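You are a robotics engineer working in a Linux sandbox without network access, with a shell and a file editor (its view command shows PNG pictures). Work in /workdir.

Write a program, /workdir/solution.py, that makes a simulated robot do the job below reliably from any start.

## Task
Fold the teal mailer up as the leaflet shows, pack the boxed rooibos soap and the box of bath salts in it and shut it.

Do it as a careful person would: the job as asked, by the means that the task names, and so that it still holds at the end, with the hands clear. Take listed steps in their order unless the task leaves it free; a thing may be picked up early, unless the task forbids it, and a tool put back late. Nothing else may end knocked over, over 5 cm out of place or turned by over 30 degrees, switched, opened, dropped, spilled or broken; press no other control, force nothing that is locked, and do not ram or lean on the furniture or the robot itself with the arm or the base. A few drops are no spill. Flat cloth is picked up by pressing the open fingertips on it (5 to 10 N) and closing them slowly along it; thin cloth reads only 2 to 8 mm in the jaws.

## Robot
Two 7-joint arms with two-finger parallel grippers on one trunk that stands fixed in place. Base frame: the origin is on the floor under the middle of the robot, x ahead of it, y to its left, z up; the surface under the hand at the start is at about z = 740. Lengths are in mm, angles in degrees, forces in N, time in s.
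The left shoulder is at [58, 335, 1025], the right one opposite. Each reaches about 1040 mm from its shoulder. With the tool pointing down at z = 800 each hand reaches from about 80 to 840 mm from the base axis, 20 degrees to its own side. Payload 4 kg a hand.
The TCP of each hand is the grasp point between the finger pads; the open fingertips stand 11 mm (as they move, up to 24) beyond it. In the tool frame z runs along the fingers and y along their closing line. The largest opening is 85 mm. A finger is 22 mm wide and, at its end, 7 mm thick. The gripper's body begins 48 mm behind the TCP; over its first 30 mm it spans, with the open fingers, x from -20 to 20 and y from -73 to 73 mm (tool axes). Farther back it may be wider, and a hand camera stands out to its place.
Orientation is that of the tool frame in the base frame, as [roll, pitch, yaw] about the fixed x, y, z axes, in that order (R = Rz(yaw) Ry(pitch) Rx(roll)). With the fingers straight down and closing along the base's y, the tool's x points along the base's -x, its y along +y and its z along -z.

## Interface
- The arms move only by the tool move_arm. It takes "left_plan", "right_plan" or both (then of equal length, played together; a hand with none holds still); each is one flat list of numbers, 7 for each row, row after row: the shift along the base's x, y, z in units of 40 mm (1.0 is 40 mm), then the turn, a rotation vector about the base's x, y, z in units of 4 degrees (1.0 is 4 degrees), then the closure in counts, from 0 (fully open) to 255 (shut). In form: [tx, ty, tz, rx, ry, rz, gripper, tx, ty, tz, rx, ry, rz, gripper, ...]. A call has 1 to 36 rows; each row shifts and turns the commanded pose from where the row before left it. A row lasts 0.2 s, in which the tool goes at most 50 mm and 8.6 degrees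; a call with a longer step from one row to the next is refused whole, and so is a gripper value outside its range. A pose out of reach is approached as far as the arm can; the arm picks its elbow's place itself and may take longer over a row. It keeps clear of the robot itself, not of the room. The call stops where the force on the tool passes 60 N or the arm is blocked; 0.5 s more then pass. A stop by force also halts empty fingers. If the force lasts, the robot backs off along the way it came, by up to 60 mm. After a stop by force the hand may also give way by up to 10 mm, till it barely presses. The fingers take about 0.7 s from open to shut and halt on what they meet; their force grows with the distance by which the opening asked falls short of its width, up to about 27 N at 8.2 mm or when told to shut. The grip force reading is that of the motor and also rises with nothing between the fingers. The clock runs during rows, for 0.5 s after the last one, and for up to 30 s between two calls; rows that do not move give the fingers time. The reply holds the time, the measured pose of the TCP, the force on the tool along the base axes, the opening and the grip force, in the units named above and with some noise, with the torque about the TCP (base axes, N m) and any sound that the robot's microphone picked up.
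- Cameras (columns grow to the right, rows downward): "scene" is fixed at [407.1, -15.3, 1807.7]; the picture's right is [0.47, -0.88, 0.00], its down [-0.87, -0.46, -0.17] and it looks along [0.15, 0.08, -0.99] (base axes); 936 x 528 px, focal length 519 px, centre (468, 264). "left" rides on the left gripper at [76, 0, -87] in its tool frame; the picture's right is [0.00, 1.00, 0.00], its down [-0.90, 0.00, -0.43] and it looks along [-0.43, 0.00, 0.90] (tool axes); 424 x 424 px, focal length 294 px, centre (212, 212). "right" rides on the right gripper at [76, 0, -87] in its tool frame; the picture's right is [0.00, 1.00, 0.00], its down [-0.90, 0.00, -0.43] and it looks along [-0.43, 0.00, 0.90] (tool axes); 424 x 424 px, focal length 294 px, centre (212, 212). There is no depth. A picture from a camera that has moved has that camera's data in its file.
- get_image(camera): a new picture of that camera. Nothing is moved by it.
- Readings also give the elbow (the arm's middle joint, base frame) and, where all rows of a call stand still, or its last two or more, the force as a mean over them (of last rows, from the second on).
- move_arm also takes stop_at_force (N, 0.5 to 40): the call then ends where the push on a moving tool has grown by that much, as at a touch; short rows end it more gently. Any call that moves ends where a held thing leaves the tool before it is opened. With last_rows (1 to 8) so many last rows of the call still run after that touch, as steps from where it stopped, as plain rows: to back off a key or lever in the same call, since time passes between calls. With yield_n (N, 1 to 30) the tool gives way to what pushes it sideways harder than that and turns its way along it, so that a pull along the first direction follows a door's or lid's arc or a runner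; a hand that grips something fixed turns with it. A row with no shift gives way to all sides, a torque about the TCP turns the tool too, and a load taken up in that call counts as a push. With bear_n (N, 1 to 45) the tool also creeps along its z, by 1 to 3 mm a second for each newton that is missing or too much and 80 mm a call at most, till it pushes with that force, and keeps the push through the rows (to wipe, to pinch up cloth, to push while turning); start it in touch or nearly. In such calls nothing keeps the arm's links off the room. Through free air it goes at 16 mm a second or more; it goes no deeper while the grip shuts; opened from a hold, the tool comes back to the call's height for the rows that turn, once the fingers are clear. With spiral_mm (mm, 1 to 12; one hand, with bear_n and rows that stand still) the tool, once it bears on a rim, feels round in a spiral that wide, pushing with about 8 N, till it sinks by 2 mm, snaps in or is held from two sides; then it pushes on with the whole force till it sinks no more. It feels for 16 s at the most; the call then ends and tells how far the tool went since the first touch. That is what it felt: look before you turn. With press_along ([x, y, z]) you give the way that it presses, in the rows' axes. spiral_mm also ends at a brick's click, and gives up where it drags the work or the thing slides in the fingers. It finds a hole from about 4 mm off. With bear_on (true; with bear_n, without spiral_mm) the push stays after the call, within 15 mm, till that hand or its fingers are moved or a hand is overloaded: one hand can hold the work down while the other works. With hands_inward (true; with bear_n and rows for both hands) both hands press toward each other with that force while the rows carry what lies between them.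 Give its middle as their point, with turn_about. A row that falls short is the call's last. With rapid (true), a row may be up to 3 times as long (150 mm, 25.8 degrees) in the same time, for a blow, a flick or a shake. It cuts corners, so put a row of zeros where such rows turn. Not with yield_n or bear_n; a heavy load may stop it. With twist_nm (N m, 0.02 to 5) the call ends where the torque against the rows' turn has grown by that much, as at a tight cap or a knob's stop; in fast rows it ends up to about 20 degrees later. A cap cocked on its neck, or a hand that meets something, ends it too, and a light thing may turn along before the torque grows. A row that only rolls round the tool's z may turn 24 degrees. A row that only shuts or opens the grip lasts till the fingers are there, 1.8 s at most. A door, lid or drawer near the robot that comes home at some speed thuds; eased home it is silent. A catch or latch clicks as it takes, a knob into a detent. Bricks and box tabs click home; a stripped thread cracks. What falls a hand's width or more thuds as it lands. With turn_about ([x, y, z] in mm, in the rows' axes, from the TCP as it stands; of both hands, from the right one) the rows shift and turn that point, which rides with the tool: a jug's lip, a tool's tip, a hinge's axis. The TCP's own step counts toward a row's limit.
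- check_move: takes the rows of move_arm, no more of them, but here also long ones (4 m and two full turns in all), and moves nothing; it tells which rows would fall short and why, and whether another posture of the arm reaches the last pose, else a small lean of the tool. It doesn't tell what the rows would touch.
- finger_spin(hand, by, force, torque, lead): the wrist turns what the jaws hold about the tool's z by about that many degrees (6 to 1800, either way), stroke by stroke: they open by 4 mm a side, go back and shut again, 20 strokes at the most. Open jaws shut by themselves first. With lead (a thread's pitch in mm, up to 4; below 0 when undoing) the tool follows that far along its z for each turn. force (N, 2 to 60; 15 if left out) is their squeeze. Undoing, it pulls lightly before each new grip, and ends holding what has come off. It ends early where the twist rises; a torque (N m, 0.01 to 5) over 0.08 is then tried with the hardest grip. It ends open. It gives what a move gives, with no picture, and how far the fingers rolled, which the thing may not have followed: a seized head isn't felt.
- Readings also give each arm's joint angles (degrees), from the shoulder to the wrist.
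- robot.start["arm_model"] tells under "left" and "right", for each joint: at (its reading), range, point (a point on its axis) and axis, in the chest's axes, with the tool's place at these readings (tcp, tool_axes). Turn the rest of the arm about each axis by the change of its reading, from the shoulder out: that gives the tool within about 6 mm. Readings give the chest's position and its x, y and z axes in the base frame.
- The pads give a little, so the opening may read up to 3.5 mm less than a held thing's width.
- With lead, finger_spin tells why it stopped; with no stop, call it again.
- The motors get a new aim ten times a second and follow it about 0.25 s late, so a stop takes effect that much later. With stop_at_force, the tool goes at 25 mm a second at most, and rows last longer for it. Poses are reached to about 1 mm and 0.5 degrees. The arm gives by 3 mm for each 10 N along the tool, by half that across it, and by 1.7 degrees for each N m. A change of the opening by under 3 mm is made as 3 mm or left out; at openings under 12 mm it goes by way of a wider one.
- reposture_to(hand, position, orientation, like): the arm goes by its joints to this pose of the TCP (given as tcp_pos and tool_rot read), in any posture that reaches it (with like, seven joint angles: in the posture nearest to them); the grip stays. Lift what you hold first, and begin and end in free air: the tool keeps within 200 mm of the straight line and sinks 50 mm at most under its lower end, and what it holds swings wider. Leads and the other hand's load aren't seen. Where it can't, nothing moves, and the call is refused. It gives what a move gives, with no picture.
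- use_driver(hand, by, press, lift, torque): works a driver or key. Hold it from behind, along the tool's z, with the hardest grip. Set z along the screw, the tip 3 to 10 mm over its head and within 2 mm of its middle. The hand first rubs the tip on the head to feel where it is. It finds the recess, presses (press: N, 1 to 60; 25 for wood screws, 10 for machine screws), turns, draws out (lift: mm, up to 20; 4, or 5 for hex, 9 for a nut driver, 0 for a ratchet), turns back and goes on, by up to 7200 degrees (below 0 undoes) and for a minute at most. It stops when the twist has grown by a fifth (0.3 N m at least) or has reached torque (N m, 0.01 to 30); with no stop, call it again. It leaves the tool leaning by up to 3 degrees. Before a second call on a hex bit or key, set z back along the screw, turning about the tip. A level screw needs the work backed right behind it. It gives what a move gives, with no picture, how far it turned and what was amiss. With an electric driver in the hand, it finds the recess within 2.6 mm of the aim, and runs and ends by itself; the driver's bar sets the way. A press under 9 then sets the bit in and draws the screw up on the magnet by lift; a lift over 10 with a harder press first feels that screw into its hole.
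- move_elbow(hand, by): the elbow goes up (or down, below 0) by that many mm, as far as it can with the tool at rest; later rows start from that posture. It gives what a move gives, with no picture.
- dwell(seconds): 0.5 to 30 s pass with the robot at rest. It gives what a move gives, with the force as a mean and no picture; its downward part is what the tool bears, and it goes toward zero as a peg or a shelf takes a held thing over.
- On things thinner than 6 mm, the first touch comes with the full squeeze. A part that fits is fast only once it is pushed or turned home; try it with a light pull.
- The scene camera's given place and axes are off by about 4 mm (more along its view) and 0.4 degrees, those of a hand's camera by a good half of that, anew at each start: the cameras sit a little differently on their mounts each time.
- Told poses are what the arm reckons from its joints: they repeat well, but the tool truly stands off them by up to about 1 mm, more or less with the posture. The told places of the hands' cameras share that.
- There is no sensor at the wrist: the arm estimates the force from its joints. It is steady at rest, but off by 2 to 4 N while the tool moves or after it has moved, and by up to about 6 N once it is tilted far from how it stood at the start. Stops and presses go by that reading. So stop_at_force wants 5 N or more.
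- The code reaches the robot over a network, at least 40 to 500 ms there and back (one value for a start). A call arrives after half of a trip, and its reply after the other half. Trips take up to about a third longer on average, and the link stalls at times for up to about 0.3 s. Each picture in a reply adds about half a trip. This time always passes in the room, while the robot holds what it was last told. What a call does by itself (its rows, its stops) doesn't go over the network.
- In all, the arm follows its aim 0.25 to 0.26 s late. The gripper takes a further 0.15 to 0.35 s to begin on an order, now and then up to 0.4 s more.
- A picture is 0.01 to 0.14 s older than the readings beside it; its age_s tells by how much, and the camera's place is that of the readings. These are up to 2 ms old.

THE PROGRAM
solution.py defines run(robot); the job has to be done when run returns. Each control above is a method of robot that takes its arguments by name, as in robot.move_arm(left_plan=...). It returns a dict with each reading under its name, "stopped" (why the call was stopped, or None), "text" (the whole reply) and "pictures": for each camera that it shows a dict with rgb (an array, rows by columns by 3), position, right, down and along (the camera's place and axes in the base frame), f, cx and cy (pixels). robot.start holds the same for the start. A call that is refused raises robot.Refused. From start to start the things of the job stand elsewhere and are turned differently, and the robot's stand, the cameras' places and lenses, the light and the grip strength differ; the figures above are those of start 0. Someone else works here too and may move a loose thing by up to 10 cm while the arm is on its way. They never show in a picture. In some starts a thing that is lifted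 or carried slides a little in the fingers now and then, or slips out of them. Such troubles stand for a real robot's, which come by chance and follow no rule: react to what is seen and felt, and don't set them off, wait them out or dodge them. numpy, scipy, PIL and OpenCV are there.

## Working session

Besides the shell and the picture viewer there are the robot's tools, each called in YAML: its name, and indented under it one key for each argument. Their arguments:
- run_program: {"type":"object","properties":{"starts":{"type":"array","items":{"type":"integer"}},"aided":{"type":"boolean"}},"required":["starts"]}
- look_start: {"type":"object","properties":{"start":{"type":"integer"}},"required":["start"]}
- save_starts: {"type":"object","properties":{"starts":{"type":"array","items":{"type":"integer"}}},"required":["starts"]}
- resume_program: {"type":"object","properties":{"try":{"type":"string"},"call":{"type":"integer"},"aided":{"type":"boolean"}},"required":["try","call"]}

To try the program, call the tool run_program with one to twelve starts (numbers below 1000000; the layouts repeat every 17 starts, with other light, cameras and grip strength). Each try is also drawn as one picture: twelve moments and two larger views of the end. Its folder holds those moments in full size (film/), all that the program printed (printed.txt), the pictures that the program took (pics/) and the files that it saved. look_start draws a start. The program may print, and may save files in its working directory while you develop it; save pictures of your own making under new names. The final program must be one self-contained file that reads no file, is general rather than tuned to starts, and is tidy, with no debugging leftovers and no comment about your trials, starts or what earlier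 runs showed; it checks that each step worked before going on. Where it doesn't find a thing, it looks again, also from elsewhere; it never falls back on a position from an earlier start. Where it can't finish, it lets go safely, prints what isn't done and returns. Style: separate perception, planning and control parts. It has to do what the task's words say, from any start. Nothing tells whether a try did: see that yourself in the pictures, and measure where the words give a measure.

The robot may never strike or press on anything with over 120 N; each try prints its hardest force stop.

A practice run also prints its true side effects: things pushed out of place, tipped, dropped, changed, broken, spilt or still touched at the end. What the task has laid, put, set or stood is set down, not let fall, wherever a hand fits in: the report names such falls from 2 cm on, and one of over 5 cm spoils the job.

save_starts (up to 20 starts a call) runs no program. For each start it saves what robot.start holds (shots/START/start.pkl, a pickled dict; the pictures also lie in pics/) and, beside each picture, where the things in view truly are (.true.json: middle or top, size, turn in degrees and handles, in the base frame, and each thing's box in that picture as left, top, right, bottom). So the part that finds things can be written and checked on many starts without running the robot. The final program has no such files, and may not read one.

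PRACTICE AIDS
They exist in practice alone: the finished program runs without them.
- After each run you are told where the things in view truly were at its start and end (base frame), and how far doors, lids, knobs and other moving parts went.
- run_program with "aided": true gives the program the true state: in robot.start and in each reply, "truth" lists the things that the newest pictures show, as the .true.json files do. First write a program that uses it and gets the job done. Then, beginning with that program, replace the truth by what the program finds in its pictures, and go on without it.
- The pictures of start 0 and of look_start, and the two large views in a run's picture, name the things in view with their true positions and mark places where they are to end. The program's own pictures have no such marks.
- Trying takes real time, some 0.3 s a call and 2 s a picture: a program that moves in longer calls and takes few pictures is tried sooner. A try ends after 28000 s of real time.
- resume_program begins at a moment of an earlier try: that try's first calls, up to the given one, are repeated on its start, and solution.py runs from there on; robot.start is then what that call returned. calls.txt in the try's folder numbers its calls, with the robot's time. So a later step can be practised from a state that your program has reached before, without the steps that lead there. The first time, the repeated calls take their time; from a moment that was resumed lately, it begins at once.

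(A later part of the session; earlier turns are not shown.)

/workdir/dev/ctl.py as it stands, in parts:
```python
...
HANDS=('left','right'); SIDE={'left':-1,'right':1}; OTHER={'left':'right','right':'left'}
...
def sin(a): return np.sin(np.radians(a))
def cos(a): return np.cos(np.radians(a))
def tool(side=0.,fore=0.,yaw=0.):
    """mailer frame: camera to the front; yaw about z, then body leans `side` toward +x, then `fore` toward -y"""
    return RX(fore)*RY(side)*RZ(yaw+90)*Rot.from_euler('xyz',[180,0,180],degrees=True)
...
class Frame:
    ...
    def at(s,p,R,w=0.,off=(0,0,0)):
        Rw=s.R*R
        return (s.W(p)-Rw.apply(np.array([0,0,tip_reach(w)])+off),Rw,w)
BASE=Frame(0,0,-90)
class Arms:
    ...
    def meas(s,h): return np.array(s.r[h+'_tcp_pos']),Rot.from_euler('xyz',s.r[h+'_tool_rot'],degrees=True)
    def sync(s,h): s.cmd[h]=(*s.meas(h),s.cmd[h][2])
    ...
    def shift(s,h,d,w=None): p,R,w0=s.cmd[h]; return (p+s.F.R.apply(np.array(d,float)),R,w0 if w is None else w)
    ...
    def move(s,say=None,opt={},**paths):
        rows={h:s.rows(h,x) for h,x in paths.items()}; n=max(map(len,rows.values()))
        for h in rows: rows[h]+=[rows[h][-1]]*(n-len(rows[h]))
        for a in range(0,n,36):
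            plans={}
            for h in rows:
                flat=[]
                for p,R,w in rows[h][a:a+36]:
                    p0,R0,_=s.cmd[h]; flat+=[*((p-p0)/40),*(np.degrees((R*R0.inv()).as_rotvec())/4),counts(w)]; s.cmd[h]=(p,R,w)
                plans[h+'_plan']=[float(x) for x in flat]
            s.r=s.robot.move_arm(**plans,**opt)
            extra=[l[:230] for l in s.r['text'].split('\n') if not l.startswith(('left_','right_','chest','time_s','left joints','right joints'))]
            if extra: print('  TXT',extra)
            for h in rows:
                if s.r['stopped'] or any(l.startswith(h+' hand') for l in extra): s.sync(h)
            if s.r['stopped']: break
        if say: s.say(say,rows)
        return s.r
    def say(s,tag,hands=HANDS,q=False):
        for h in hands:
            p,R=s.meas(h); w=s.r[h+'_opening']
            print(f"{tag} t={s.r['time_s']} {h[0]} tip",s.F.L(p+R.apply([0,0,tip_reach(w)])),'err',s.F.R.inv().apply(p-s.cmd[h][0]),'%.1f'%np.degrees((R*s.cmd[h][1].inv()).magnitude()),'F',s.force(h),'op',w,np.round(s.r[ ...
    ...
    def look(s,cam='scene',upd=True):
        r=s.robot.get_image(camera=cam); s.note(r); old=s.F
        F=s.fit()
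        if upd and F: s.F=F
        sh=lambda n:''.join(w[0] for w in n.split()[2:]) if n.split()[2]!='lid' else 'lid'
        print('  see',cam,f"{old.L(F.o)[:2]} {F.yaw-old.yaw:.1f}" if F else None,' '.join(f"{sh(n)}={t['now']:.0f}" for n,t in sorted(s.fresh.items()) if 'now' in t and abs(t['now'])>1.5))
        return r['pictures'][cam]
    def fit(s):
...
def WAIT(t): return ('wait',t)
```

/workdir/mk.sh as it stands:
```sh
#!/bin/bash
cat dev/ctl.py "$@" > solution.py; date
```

```bash
cd /workdir; cat > dev/steps.py <<'E'
def lowest(R):
    """tool-frame offset of the shut fingertip's lowest corner"""
    d=R.inv().apply([0,0,-1]); return np.array([11*np.sign(round(d[0],3)),7*np.sign(round(d[1],3)),0])
def support(R,n):
    d=R.inv().apply(n); return 11*abs(d[0])+7*abs(d[1])
def touching(F,p,R,n,floor=None):
    """pose in which the shut fingertip's corner that leads along n lies in the plane through p"""
    n=np.array(n,float); c=np.array(p,float)-n*support(R,n)
    if floor is not None: c[2]=floor+support(R,[0,0,-1])
    return F.at(c,R)
def hold(A,h,f=25):
    A.move(**{h:[WAIT(1.0)]},opt=dict(bear_n=f,bear_on=True,press_along=[0,0,-1]),say='hold')
def release(A,h,up=45):
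    A.move(**{h:[A.shift(h,(0,0,up))]}); A.sync(h)
def square(A,G):
    F=A.F
    def pose(F,h,gap,z):
        s=SIDE[h]; R=tool(s*0,10,max(0,-100-F.yaw))
        return touching(F,(s*(149.5+gap),-85,0),R,(-s,0,0),z)
    A.move(**{h:[pose(F,h,12,150),pose(F,h,12,15),40,pose(F,h,12,-1)] for h in HANDS},say='down')
    n=6; mid=[Frame(*(F.o+(G.o-F.o)*k/n)[:2],F.yaw+(G.yaw-F.yaw)*k/n) for k in range(n+1)]
    A.move(**{h:[25,pose(F,h,-3.5,-1),WAIT(.2)] for h in HANDS},say='sq')
    A.move(**{h:[80]+[pose(m,h,-3.5,-1) for m in mid[1:]]+[WAIT(.2),pose(G,h,10,0),200,pose(G,h,10,90)] for h in HANDS},say='drag')
    A.F=G
def fold_front(A):
    F=A.F; X=-35; RW=tool(); RH=tool(35,0)
    A.move(right=[F.at((60,0,100),RH),F.at((-5,18,40),RH),60,F.at((-5,18,12),RH)],left=[F.at((X-40,-145,60),RW),F.at((X,-140,15),RW),40,F.at((X,-140,-2),RW)],say='pre')
    hold(A,'right')
    def pt(a,b):
        R=tool(-15*np.clip((a-45)/45,0,1))
        if a<=90: y,z=-59-62.5*cos(a)-1.5*sin(a)+b,min(50,62.5*sin(a)-2-max(0,a-45)*.25)
        else: y,z=-59-50*cos(a)-1.5*sin(a),1.5+50*sin(a)-1.5*cos(a)
        return touching(F,(X,y,0),R,(0,1,0),z)
    A.move(left=[30,pt(0,8)],say='push')
    A.move(left=[35]+[pt(a,8) for a in range(6,43,6)]+[70]+[pt(a,8*max(0,(80-a)/40)) for a in range(50,141,10)]+[30,pt(155,0)],say='over')
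    A.look()
    A.move(left=[WAIT(3.6),100,pt(130,0),F.at((X,-70,75),tool(-15))],say='off')
    A.look()
def raise_back(A):
    F=A.F; R=tool(0,0,180)
    def pt(a,b,r=196): return touching(F,(-82.5+b,59+r*cos(a),0),R,(1,0,0),-1.5+r*sin(a))
    A.move(left=[F.at((-130,-40,130),tool(0,0,60)),F.at((-130,100,130),tool(0,0,120)),F.at((-110,250,40),R),pt(3,-10),30,pt(0,-10)],say='pre'); A.say('q',q=True)
    A.move(left=[25,pt(0,5)],say='push'); A.look()
    A.move(left=[40,pt(3,5),pt(6,5),80]+[pt(a,5) for a in range(12,31,6)],say='30'); A.look()
    A.move(left=[100]+[pt(a,5) for a in range(36,61,6)],say='60'); A.look()
    A.move(left=[100]+[pt(a,5) for a in range(66,85,6)],say='85'); A.look()
    A.move(left=[WAIT(1),pt(84,-20)],say='off'); A.look()
E
cat > dev/e5.py <<'E'
def run(robot):
    A=Arms(robot); A.F=F=A.fit()
    A.move(left=[A.shift('left',(0,0,0),0)],right=[A.shift('right',(0,0,0),0)])
    square(A,Frame(505,230,-90)); A.look(); A.say('q',q=True)
    fold_front(A)
    raise_back(A)
E
./mk.sh dev/steps.py dev/e5.py
```

```text
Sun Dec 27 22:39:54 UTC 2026
```

run_program:
  starts: [0]
  aided: true

```text
start 0: the program ran to its end; ended at 43 s after 23 calls; force stops 0; side effects: gift mailer is still touched; picture: runs/012_start0/film.png
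truly, at the start (base frame, mm): teal mailer middle [577.0, 259.0, 741.0], turned -113.0 degrees; boxed rooibos soap middle [573.0, -173.0, 757.0], turned -58.0 degrees; teal mailer inside top [581.0, 257.0, 743.0], turned -113.0 degrees; box of bath salts middle [652.0, -125.0, 757.0], turned -58.0 degrees; teal mailer front wall middle [494.0, 295.0, 741.0], turned to 0.0 degrees (shut 90.0, open 0.0); toiletries board middle [612.0, -149.0, 744.0], turned -58.0 degrees; teal mailer left front ear middle [544.0, 405.0, 741.0], turned to -0.0 degrees (shut 90.0, open 0.0); teal mailer right front ear middle [447.0, 183.0, 741.0], turned to -0.0 degrees (shut 90.0, open 0.0); teal mailer left outer wall middle [629.0, 378.0, 741.0], turned to -0.0 degrees (shut 90.0, open 0.0); teal mailer right outer wall middle [525.0, 139.0, 741.0], turned to -0.0 degrees (shut 90.0, open 0.0); teal mailer back wall middle [660.0, 222.0, 741.0], turned to -0.0 degrees (shut 90.0, open 0.0); teal mailer left wall top middle [643.0, 410.0, 741.0], turned to 0.0 degrees (shut 90.0, open 0.0); teal mailer right wall top middle [512.0, 107.0, 741.0], turned to 0.0 degrees (shut 90.0, open 0.0); teal mailer left back ear middle [707.0, 334.0, 741.0], turned to 0.0 degrees (shut 90.0, open 0.0); teal mailer right back ear middle [611.0, 112.0, 741.0], turned to 0.0 degrees (shut 90.0, open 0.0); teal mailer left inner wall middle [657.0, 441.0, 741.0], turned to 0.0 degrees (shut 90.0, open 0.0)
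truly, at the end (base frame, mm): teal mailer middle [571.0, 243.0, 741.0], turned -107.0 degrees; boxed rooibos soap middle [573.0, -173.0, 757.0], turned -58.0 degrees; teal mailer inside top [575.0, 242.0, 743.0], turned -107.0 degrees; box of bath salts middle [652.0, -125.0, 757.0], turned -58.0 degrees; teal mailer back wall middle [658.0, 216.0, 741.0], turned to 0.0 degrees (shut 90.0, open 0.0); teal mailer front wall middle [485.0, 270.0, 741.0], turned to 0.0 degrees (shut 90.0, open 0.0); teal mailer right outer wall middle [533.0, 119.0, 742.0], turned to 0.1 degrees (shut 90.0, open 0.0); teal mailer right back ear middle [621.0, 101.0, 742.0], turned to 0.0 degrees (shut 90.0, open 0.0); teal mailer left outer wall middle [610.0, 367.0, 742.0], turned to 0.2 degrees (shut 90.0, open 0.0); teal mailer left back ear middle [693.0, 332.0, 742.0], turned to 0.0 degrees (shut 90.0, open 0.0); teal mailer right front ear middle [450.0, 154.0, 742.0], turned to 0.1 degrees (shut 90.0, open 0.0); teal mailer right wall top middle [522.0, 86.0, 742.0], turned to -0.0 degrees (shut 90.0, open 0.0); teal mailer lid middle [743.0, 190.0, 742.0], turned to -0.0 degrees (shut 90.0, open 0.0); teal mailer left front ear middle [522.0, 385.0, 742.0], turned to 0.2 degrees (shut 90.0, open 0.0); teal mailer left wall top middle [621.0, 400.0, 742.0], turned to -0.0 degrees (shut 90.0, open 0.0); teal mailer right lid wing middle [711.0, 84.0, 742.0], turned to 0.0 degrees (shut 90.0, open 0.0)
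truly, parts that move: teal mailer front wall turns from 90 (shut) to 0 (open) degrees: 0 at the start, -0.1 to 0 on the way, 0 at the end; teal mailer left front ear turns from 90 (shut) to 0 (open) degrees: -0 at the start, -0 to 0.2 on the way, 0.2 at the end; teal mailer right front ear turns from 90 (shut) to 0 (open) degrees: -0 at the start, -0 to 0.1 on the way, 0.1 at the end; teal mailer left outer wall turns from 90 (shut) to 0 (open) degrees: -0 at the start, -0 to 0.2 on the way, 0.2 at the end; teal mailer right outer wall turns from 90 (shut) to 0 (open) degrees: -0 at the start, -0 to 0.1 on the way, 0.1 at the end; teal mailer back wall turns from 90 (shut) to 0 (open) degrees: -0 at the start, -0 to -0 on the way, 0 at the end; teal mailer left wall top turns from 90 (shut) to 0 (open) degrees: 0 at the start, 0 to 0 on the way, -0 at the end; teal mailer right wall top turns from 90 (shut) to 0 (open) degrees: 0 at the start, 0 to 0 on the way, -0 at the end
 0.2 -0.5] 0.1 F [-0.6 -1.4 -1.3] op 0.0 
drag t=11.1 r tip [241.1 -66.2  91.2] err [-0.4  0.  -0.8] 0.3 F [-0.2 -0.1  0.7] op 0.0 
  see scene [-9.7 61. ] -17.0 
q t=11.1 l tip [-107.3 -185.3   91.4] err [-0.1  0.2 -0.5] 0.1 F [-0.8 -1.3 -1.3] op 0.0 [-58  34 -63 126  54  38 138]
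q t=11.1 r tip [210.7 -87.9  91.2] err [-0.4  0.1 -0.8] 0.3 F [-0.2 -0.1  0.7] op 0.0 [ 32  42 -35  92  41  53  97]
pre t=14.2 r tip [-5.8 18.  11. ] err [-0.7 -0.  -1. ] 0.1 F [-1.2 -2.2 -0.9] op 0.0 
pre t=14.2 l tip [ -34.9 -139.    -0.5] err [0.1 0.9 1.5] 0.3 F [-1.8 -2.6  4.7] op 0.0 
hold t=15.8 r tip [-8.5 20.   4.1] err [-3.1  1.9 -8.1] 1.2 F [ 5.6 -6.9 20.7] op 0.0 
push t=17.1 l tip [ -35.1 -129.1   -0.5] err [-0.1 -4.5  1.5] 0.5 F [ -0.9 -11.7   7.2] op 0.0 
over t=21.9 l tip [-35.  -25.2  25.8] err [0.  0.1 0. ] 0.2 F [ 2.1 -3.   0.9] op 0.0 
  see scene [-4.6  4.2] -0.4 
off t=28.2 l tip [-29.9 -74.2  75.1] err [0.2 0.1 0.1] 0.2 F [ 0.2 -1.3 -0.2] op 0.0 
  see scene [-0.1 -0. ] 0.0 
  TXT ['left hand out of reach, approached as far as the arm can: row 21 (row 21: joint 4 at its end (1 is at the shoulder); short by 9.0 mm and 3.0 degrees)']
pre t=33.5 l tip [-118.2  187.    77.9] err [0. 0. 0.] 0.0 F [ 0.2 -1.4  0.2] op 0.0 
q t=33.5 l tip [-118.2  187.    77.9] err [0. 0. 0.] 0.0 F [ 0.2 -1.4  0.2] op 0.0 [  2  80 -23   1  23  98  40]
q t=33.5 r tip [-6.  18.6  4.3] err [-5.   4.5 -8.1] 1.7 F [ 4.5 -3.5 24.4] op 0.0 [ 21  70 -40  68  37  21 103]
  TXT ['left hand out of reach, approached as far as the arm can: row 3 (row 3: joint 4 at its end (1 is at the shoulder); short by 6.0 mm and 1.0 degrees)']
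push t=34.8 l tip [-114.5  191.1   70.6] err [0. 0. 0.] 0.0 F [ 0.4 -1.7  1.3] op 0.0 
  see scene [-0.1 -0. ] 0.0 
  TXT ['left hand out of reach, approached as far as the arm can: row 2 (row 2: joint 4 at its end (1 is at the shoulder); short by 9.0 mm and 2.0 degrees)']
30 t=36.0 l tip [-110.8  194.5   65.4] err [0. 0. 0.] 0.0 F [ 0.1 -1.   0.1] op 0.0 
  see scene [0. 0.] 0.0 
  TXT ['left hand out of reach, approached as far as the arm can: row 1 (row 1: joint 4 at its end (1 is at the shoulder); short by 11.0 mm and 4.0 degrees)']
60 t=37.3 l tip [-106.4  196.6   73. ] err [0. 0. 0.] 0.0 F [-0.5 -2.  -0.2] op 0.0 
  see scene [0. 0.] 0.0 
85 t=40.9 l tip [-84.4  79.6 193.5] err [-0.1  0.1  0.1] 0.3 F [0.7 0.5 0.2] op 0.0 
  see scene [-0.1  0.1] -0.0 
off t=42.9 l tip [-108.8   79.6  193.7] err [0.5 0.2 0.3] 0.3 F [ 0.8 -0.1  0.7] op 0.0 
  see scene [0. 0.] 0.0
```

```bash
cd /workdir; head -30 $(ls -d runs/* | tail -1)/printed.txt
```

```text
down t=5.3 l tip [-170.6  -84.9    1.7] err [0.2 0.1 0.5] 0.2 F [ 0.2 -1.3  2.1] op 0.0 
down t=5.3 r tip [170.6 -84.4   1.5] err [-0.2  0.5  0.3] 0.1 F [2.5 0.2 4.2] op 0.0 
sq t=6.9 l tip [-157.5  -84.9    1.6] err [-2.   0.1  0.4] 0.2 F [-3.6 -1.5  3.6] op 0.0 
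sq t=6.9 r tip [155.7 -84.6   1.7] err [0.3 0.3 0.5] 0.2 F [ 4.7 -0.1  4.9] op 0.0 
drag t=11.1 l tip [ -63.9 -199.    91.4] err [-0.1  0.2 -0.5] 0.1 F [-0.6 -1.4 -1.3] op 0.0 
drag t=11.1 r tip [241.1 -66.2  91.2] err [-0.4  0.  -0.8] 0.3 F [-0.2 -0.1  0.7] op 0.0 
  see scene [-9.7 61. ] -17.0 
q t=11.1 l tip [-107.3 -185.3   91.4] err [-0.1  0.2 -0.5] 0.1 F [-0.8 -1.3 -1.3] op 0.0 [-58  34 -63 126  54  38 138]
q t=11.1 r tip [210.7 -87.9  91.2] err [-0.4  0.1 -0.8] 0.3 F [-0.2 -0.1  0.7] op 0.0 [ 32  42 -35  92  41  53  97]
pre t=14.2 r tip [-5.8 18.  11. ] err [-0.7 -0.  -1. ] 0.1 F [-1.2 -2.2 -0.9] op 0.0 
pre t=14.2 l tip [ -34.9 -139.    -0.5] err [0.1 0.9 1.5] 0.3 F [-1.8 -2.6  4.7] op 0.0 
hold t=15.8 r tip [-8.5 20.   4.1] err [-3.1  1.9 -8.1] 1.2 F [ 5.6 -6.9 20.7] op 0.0 
push t=17.1 l tip [ -35.1 -129.1   -0.5] err [-0.1 -4.5  1.5] 0.5 F [ -0.9 -11.7   7.2] op 0.0 
over t=21.9 l tip [-35.  -25.2  25.8] err [0.  0.1 0. ] 0.2 F [ 2.1 -3.   0.9] op 0.0 
  see scene [-4.6  4.2] -0.4 
off t=28.2 l tip [-29.9 -74.2  75.1] err [0.2 0.1 0.1] 0.2 F [ 0.2 -1.3 -0.2] op 0.0 
  see scene [-0.1 -0. ] 0.0 
  TXT ['left hand out of reach, approached as far as the arm can: row 21 (row 21: joint 4 at its end (1 is at the shoulder); short by 9.0 mm and 3.0 degrees)']
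pre t=33.5 l tip [-118.2  187.    77.9] err [0. 0. 0.] 0.0 F [ 0.2 -1.4  0.2] op 0.0 
q t=33.5 l tip [-118.2  187.    77.9] err [0. 0. 0.] 0.0 F [ 0.2 -1.4  0.2] op 0.0 [  2  80 -23   1  23  98  40]
q t=33.5 r tip [-6.  18.6  4.3] err [-5.   4.5 -8.1] 1.7 F [ 4.5 -3.5 24.4] op 0.0 [ 21  70 -40  68  37  21 103]
  TXT ['left hand out of reach, approached as far as the arm can: row 3 (row 3: joint 4 at its end (1 is at the shoulder); short by 6.0 mm and 1.0 degrees)']
push t=34.8 l tip [-114.5  191.1   70.6] err [0. 0. 0.] 0.0 F [ 0.4 -1.7  1.3] op 0.0 
  see scene [-0.1 -0. ] 0.0 
  TXT ['left hand out of reach, approached as far as the arm can: row 2 (row 2: joint 4 at its end (1 is at the shoulder); short by 9.0 mm and 2.0 degrees)']
30 t=36.0 l tip [-110.8  194.5   65.4] err [0. 0. 0.] 0.0 F [ 0.1 -1.   0.1] op 0.0 
  see scene [0. 0.] 0.0 
  TXT ['left hand out of reach, approached as far as the arm can: row 1 (row 1: joint 4 at its end (1 is at the shoulder); short by 11.0 mm and 4.0 degrees)']
60 t=37.3 l tip [-106.4  196.6   73. ] err [0. 0. 0.] 0.0 F [-0.5 -2.  -0.2] op 0.0 
  see scene [0. 0.] 0.0 
```

```bash
cd /workdir; python3 - <<'E'
s=open('dev/ctl.py').read()
s=s.replace("        if say: s.say(say,rows)\n","        s.log(say)\n        if say: s.say(say,rows)\n")
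s=s.replace("    def say(s,tag","""    def log(s,tag):
        import json
        with open('log.jsonl','a') as f:
            for h in HANDS:
                p,R=s.meas(h)
                f.write(json.dumps(dict(tag=tag,h=h,t=s.r['time_s'],q=s.r[h+'_joint angles'],p=list(p),e=list(p-s.cmd[h][0]),er=list((R*s.cmd[h][1].inv()).as_rotvec()),F=s.r[h+'_contact_force'],T=s.r[h+'_ft_torque'],w=s.r[h+'_opening']))+'\\n')
    def say(s,tag""")
open('dev/ctl.py','w').write(s)
E
cat > dev/e6.py <<'E'
def run(robot):
    A=Arms(robot); B=BASE
    A.move(left=[A.shift('left',(0,0,0),0)],right=[A.shift('right',(0,0,0),0)])
    for pl,Rl,pr,Rr in (((-520,470),tool(0,0),(20,450),tool(30,0)),((-520,660),tool(-30,0),(0,720),tool(0,10))):
        P={'left':(pl,Rl),'right':(pr,Rr)}
        def go(d,tag,v=60): A.move(**{h:[v,touching(B,(P[h][0][0]+d[0],P[h][0][1]+d[1],0),P[h][1],(0,0,0),d[2]),WAIT(.2)] for h in HANDS},say=None); A.log(tag)
        go((0,0,120),'free',200); go((0,0,3),'zero',120)
        for d in ((0,0,-6),(0,0,-14),(5,0,-14),(-5,0,-14),(0,5,-14),(0,-5,-14)): go(d,'load')
        A.say('end',q=True)
        go((0,0,3),'zero'); go((0,0,120),'free',200)
E
./mk.sh dev/steps.py dev/e6.py
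```

```text
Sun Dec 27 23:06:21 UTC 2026
```

run_program:
  starts: [0]
  aided: true

```text
start 0: the program ran to its end; ended at 27 s after 21 calls; force stops 0; side effects: none; picture: runs/013_start0/film.png
truly, at the start (base frame, mm): teal mailer middle [577.0, 259.0, 741.0], turned -113.0 degrees; boxed rooibos soap middle [573.0, -173.0, 757.0], turned -58.0 degrees; teal mailer inside top [581.0, 257.0, 743.0], turned -113.0 degrees; box of bath salts middle [652.0, -125.0, 757.0], turned -58.0 degrees; teal mailer front wall middle [494.0, 295.0, 741.0], turned to 0.0 degrees (shut 90.0, open 0.0); toiletries board middle [612.0, -149.0, 744.0], turned -58.0 degrees; teal mailer left front ear middle [544.0, 405.0, 741.0], turned to -0.0 degrees (shut 90.0, open 0.0); teal mailer right front ear middle [447.0, 183.0, 741.0], turned to -0.0 degrees (shut 90.0, open 0.0); teal mailer left outer wall middle [629.0, 378.0, 741.0], turned to -0.0 degrees (shut 90.0, open 0.0); teal mailer right outer wall middle [525.0, 139.0, 741.0], turned to -0.0 degrees (shut 90.0, open 0.0); teal mailer back wall middle [660.0, 222.0, 741.0], turned to -0.0 degrees (shut 90.0, open 0.0); teal mailer left wall top middle [643.0, 410.0, 741.0], turned to 0.0 degrees (shut 90.0, open 0.0); teal mailer right wall top middle [512.0, 107.0, 741.0], turned to 0.0 degrees (shut 90.0, open 0.0); teal mailer left back ear middle [707.0, 334.0, 741.0], turned to 0.0 degrees (shut 90.0, open 0.0); teal mailer right back ear middle [611.0, 112.0, 741.0], turned to 0.0 degrees (shut 90.0, open 0.0); teal mailer left inner wall middle [657.0, 441.0, 741.0], turned to 0.0 degrees (shut 90.0, open 0.0)
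truly, at the end (base frame, mm): teal mailer middle [577.0, 259.0, 741.0], turned -113.0 degrees; boxed rooibos soap middle [573.0, -173.0, 757.0], turned -58.0 degrees; teal mailer inside top [581.0, 257.0, 743.0], turned -113.0 degrees; box of bath salts middle [652.0, -125.0, 757.0], turned -58.0 degrees; teal mailer left inner wall middle [657.0, 441.0, 741.0], turned to 0.0 degrees (shut 90.0, open 0.0); teal mailer left wall top middle [643.0, 410.0, 741.0], turned to 0.0 degrees (shut 90.0, open 0.0); teal mailer left outer wall middle [629.0, 378.0, 741.0], turned to -0.0 degrees (shut 90.0, open 0.0); teal mailer left front ear middle [544.0, 405.0, 741.0], turned to -0.0 degrees (shut 90.0, open 0.0); teal mailer right lid wing middle [699.0, 86.0, 741.0], turned to 0.0 degrees (shut 90.0, open 0.0); teal mailer right back ear middle [611.0, 112.0, 741.0], turned to 0.0 degrees (shut 90.0, open 0.0); toiletries board middle [612.0, -149.0, 744.0], turned -58.0 degrees; teal mailer right inner wall middle [498.0, 76.0, 741.0], turned to 0.0 degrees (shut 90.0, open 0.0); teal mailer left back ear middle [707.0, 334.0, 741.0], turned to 0.0 degrees (shut 90.0, open 0.0); teal mailer right wall top middle [512.0, 107.0, 741.0], turned to 0.0 degrees (shut 90.0, open 0.0); teal mailer right outer wall middle [525.0, 139.0, 741.0], turned to -0.0 degrees (shut 90.0, open 0.0); teal mailer lid middle [742.0, 187.0, 741.0], turned to -0.0 degrees (shut 90.0, open 0.0)
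truly, parts that move: teal mailer front wall turns from 90 (shut) to 0 (open) degrees: 0 at the start, 0 to 0 on the way, 0 at the end; teal mailer left front ear turns from 90 (shut) to 0 (open) degrees: -0 at the start, -0 to -0 on the way, -0 at the end; teal mailer right front ear turns from 90 (shut) to 0 (open) degrees: -0 at the start, -0 to -0 on the way, -0 at the end; teal mailer left outer wall turns from 90 (shut) to 0 (open) degrees: -0 at the start, -0 to -0 on the way, -0 at the end; teal mailer right outer wall turns from 90 (shut) to 0 (open) degrees: -0 at the start, -0 to -0 on the way, -0 at the end; teal mailer back wall turns from 90 (shut) to 0 (open) degrees: -0 at the start, -0 to -0 on the way, -0 at the end; teal mailer left wall top turns from 90 (shut) to 0 (open) degrees: 0 at the start, 0 to 0 on the way, 0 at the end; teal mailer right wall top turns from 90 (shut) to 0 (open) degrees: 0 at the start, 0 to 0 on the way, 0 at the end
end t=12.2 l tip [-520.2  469.9   -0.5] err [ 0.   4.7 13.5] 0.6 F [ 0.1 -0.5 25.9] op 0.0 [-54  53 -47 104  53  47 159]
end t=12.2 r tip [ 20.2 450.5   1.9] err [ 0.4  5.3 12.2] 0.9 F [ 2.1 -0.8 22.2] op 0.0 [ -8  55 -43 112  24  12 141]
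  TXT ['left hand out of reach, approached as far as the arm can: row 5 (row 5: joint 6, 7 at its end (1 is at the shoulder); short by 20.0 mm and 3.0 degrees)']
  TXT ['left hand out of reach, approached as far as the arm can: row 1 (row 1: joint 6, 7 at its end (1 is at the shoulder); short by 14.0 mm and 1.0 degrees)']
  TXT ['left hand out of reach, approached as far as the arm can: row 2 (row 2: joint 6, 7 at its end (1 is at the shoulder); short by 4.0 mm and 0.0 degrees)']
  TXT ['left hand out of reach, approached as far as the arm can: row 1 (row 1: joint 6, 7 at its end (1 is at the shoulder); short by 4.0 mm and 0.0 degrees)']
  TXT ['left hand out of reach, approached as far as the arm can: row 1 (row 1: joint 7 at its end (1 is at the shoulder); short by 4.0 mm and 0.0 degrees)']
  TXT ['left hand out of reach, approached as far as the arm can: row 1 (row 1: joint 7 at its end (1 is at the shoulder); short by 7.0 mm and 0.0 degrees)']
  TXT ['left hand out of reach, approached as far as the arm can: row 1 (row 1: joint 7 at its end (1 is at the shoulder); short by 7.0 mm and 0.0 degrees)']
  TXT ['left hand out of reach, approached as far as the arm can: row 1 (row 1: joint 7 at its end (1 is at the shoulder); short by 7.0 mm and 1.0 degrees)']
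end t=24.6 l tip [-520.8  642.6   66. ] err [0. 0. 0.] 0.0 F [-1.7 -2.4  0.9] op 0.0 [ -43   97 -132   44   96  113  175]
end t=24.6 r tip [  5.8 638.8  81.3] err [  9.4 -75.1  93.2] 9.1 F [-0.6  0.7 -0.7] op 0.0 [ 12  55 -34  66  29  56 135]
  TXT ['left hand out of reach, approached as far as the arm can: row 1 (row 1: joint 7 at its end (1 is at the shoulder); short by 8.0 mm and 0.0 degrees)']
  TXT ['left hand out of reach, approached as far as the arm can: row 1 (row 1: joint 7 at its end (1 is at the shoulder); short by 27.0 mm and 1.0 degrees)']
```

```bash
cd /workdir; python3 - <<'E'
import json,glob,numpy as np
np.set_printoptions(precision=1,suppress=True,linewidth=200)
f=sorted(glob.glob('runs/*/log.jsonl'))[-1]
L=[json.loads(l) for l in open(f)]
for h in('left','right'):
    for r in L:
        if r['h']==h and r['tag'] in('zero','load'): print(h[0],r['tag'],np.array(r['p']),np.array(r['e']),np.degrees(r['er']),r['F'],r['T'])
E
```

```text
l zero [469.7 519.6 766.9] [-0.3 -0.4 -0.3] [ 0.  -0.1  0.1] [-0.8, 0.4, 1.8] [-0.08, -0.13, 0.06]
l load [469.8 520.1 763.7] [-0.2  0.1  5.5] [ 0.1 -0.1  0. ] [-4.5, 0.2, 13.0] [-0.23, -0.24, -0.04]
l load [469.8 520.  763.7] [-0.2 -0.  13.5] [ 0.3 -0.1  0. ] [-7.7, -0.9, 28.6] [-0.24, -0.09, 0.0]
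l load [469.8 519.8 763.7] [-0.2  4.8 13.5] [ 0.7 -0.1  0.1] [-7.8, 5.3, 28.5] [-0.22, -0.04, -0.07]
l load [469.8 520.2 763.7] [-0.2 -4.8 13.5] [-0.2  0.  -0.2] [-9.5, -7.7, 29.2] [-0.36, -0.06, 0.08]
l load [470.  520.1 763.7] [-5.   0.1 13.5] [ 0.2  0.2 -0. ] [-17.4, -2.2, 31.2] [-0.38, -0.12, 0.0]
l load [469.7 520.  763.7] [ 4.7 -0.  13.5] [ 0.4 -0.4 -0.1] [-0.5, -0.1, 25.9] [-0.37, 0.02, 0.1]
l zero [469.9 519.4 766.9] [-0.1 -0.6 -0.3] [ 0.  -0.1  0.1] [-2.8, 0.6, -0.1] [-0.11, -0.5, 0.02]
l zero [641.5 530.5 875.4] [0. 0. 0.] [0. 0. 0.] [-1.6, 0.0, 1.1] [0.09, -0.22, 0.04]
l load [641.8 530.9 857.4] [0. 0. 0.] [0. 0. 0.] [-1.5, -0.3, 0.3] [0.03, -0.18, 0.1]
l load [641.4 531.9 850. ] [0. 0. 0.] [0. 0. 0.] [-2.6, -0.1, 1.8] [0.1, -0.44, 0.22]
l load [641.6 531.9 841.9] [0. 0. 0.] [0. 0. 0.] [-2.5, 1.0, 0.9] [-0.02, -0.35, 0.13]
l load [642.  532.2 837.5] [0. 0. 0.] [0. 0. 0.] [-2.3, 1.5, 1.0] [-0.06, -0.4, 0.15]
l load [642.5 532.3 832.8] [0. 0. 0.] [0. 0. 0.] [-1.9, 2.1, 1.0] [-0.12, -0.21, 0.09]
l load [642.4 532.4 827.2] [0. 0. 0.] [0. 0. 0.] [-2.4, 1.7, 0.9] [-0.23, -0.34, 0.12]
l zero [642.3 532.6 825.3] [0. 0. 0.] [0. 0. 0.] [-1.9, 1.1, 1.6] [0.03, -0.34, 0.23]
r zero [450.4 -32.3 767.6] [ 0.4 -0.2  0.1] [-0. -0. -0.] [-1.6, 2.6, 0.1] [-0.21, -0.06, 0.04]
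r load [450.4 -32.4 762.9] [ 0.4 -0.3  4.4] [0.1 0.  0.1] [-3.7, 0.7, 9.3] [-0.16, -0.03, 0.08]
r load [450.4 -32.5 762.7] [ 0.4 -0.4 12.2] [ 0.4 -0.2  0.1] [-6.9, -2.2, 25.0] [-0.11, 0.04, 0.03]
r load [450.4 -32.7 762.6] [ 0.4  4.4 12.1] [ 0.9 -0.3  0.1] [-6.0, 4.6, 23.6] [0.08, 0.06, -0.01]
r load [450.4 -32.3 762.7] [ 0.4 -5.2 12.2] [-0.1 -0.1  0.1] [-7.6, -10.9, 28.6] [-0.43, 0.07, 0.13]
r load [450.6 -32.4 762.7] [-4.4 -0.3 12.2] [0.4 0.1 0.3] [-12.1, -3.3, 27.2] [-0.15, 0.03, 0.02]
r load [450.3 -32.5 762.7] [ 5.3 -0.4 12.2] [ 0.6 -0.6  0.1] [-0.8, -2.1, 22.2] [0.09, 0.01, 0.1]
r zero [450.5 -32.1 767.5] [0.5 0.  0. ] [-0. -0.  0.] [-1.2, 1.9, 0.0] [-0.17, -0.02, -0.2]
r zero [640.6  -8.7 862.2] [-75.2  -8.7  93.4] [8.6 2.7 0.8] [-1.2, -0.1, 1.7] [0.08, -0.01, 0.16]
r load [640.4  -8.7 853.4] [-75.4  -8.7  93.6] [8.6 2.7 0.8] [0.3, -0.1, 0.4] [0.08, 0.05, 0.16]
r load [640.1  -9.4 844.4] [-75.7  -9.4  92.6] [8.6 2.8 0.9] [-0.8, 1.1, 0.2] [-0.05, -0.18, 0.14]
r load [640.3 -13.8 844.9] [-75.5  -8.8  93.1] [8.7 2.7 0.8] [-1.4, -0.1, -0.4] [0.08, -0.16, 0.01]
r load [640.5  -3.9 845.3] [-75.3  -8.9  93.5] [8.6 2.7 0.8] [-0.2, -0.2, -0.6] [0.16, -0.21, -0.01]
r load [645.   -9.2 845.2] [-75.8  -9.2  93.4] [8.7 2.8 0.8] [-0.6, -0.2, 0.5] [0.12, 0.03, -0.01]
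r load [635.7  -9.4 845. ] [-75.1  -9.4  93.2] [8.6 2.7 0.8] [0.7, 0.6, -0.7] [0.12, 0.17, 0.04]
r zero [638.1  -9.3 854.2] [-77.7  -9.3  85.4] [8.7 2.7 0.8] [-1.9, 0.7, -1.5] [0.03, -0.28, -0.09]
```

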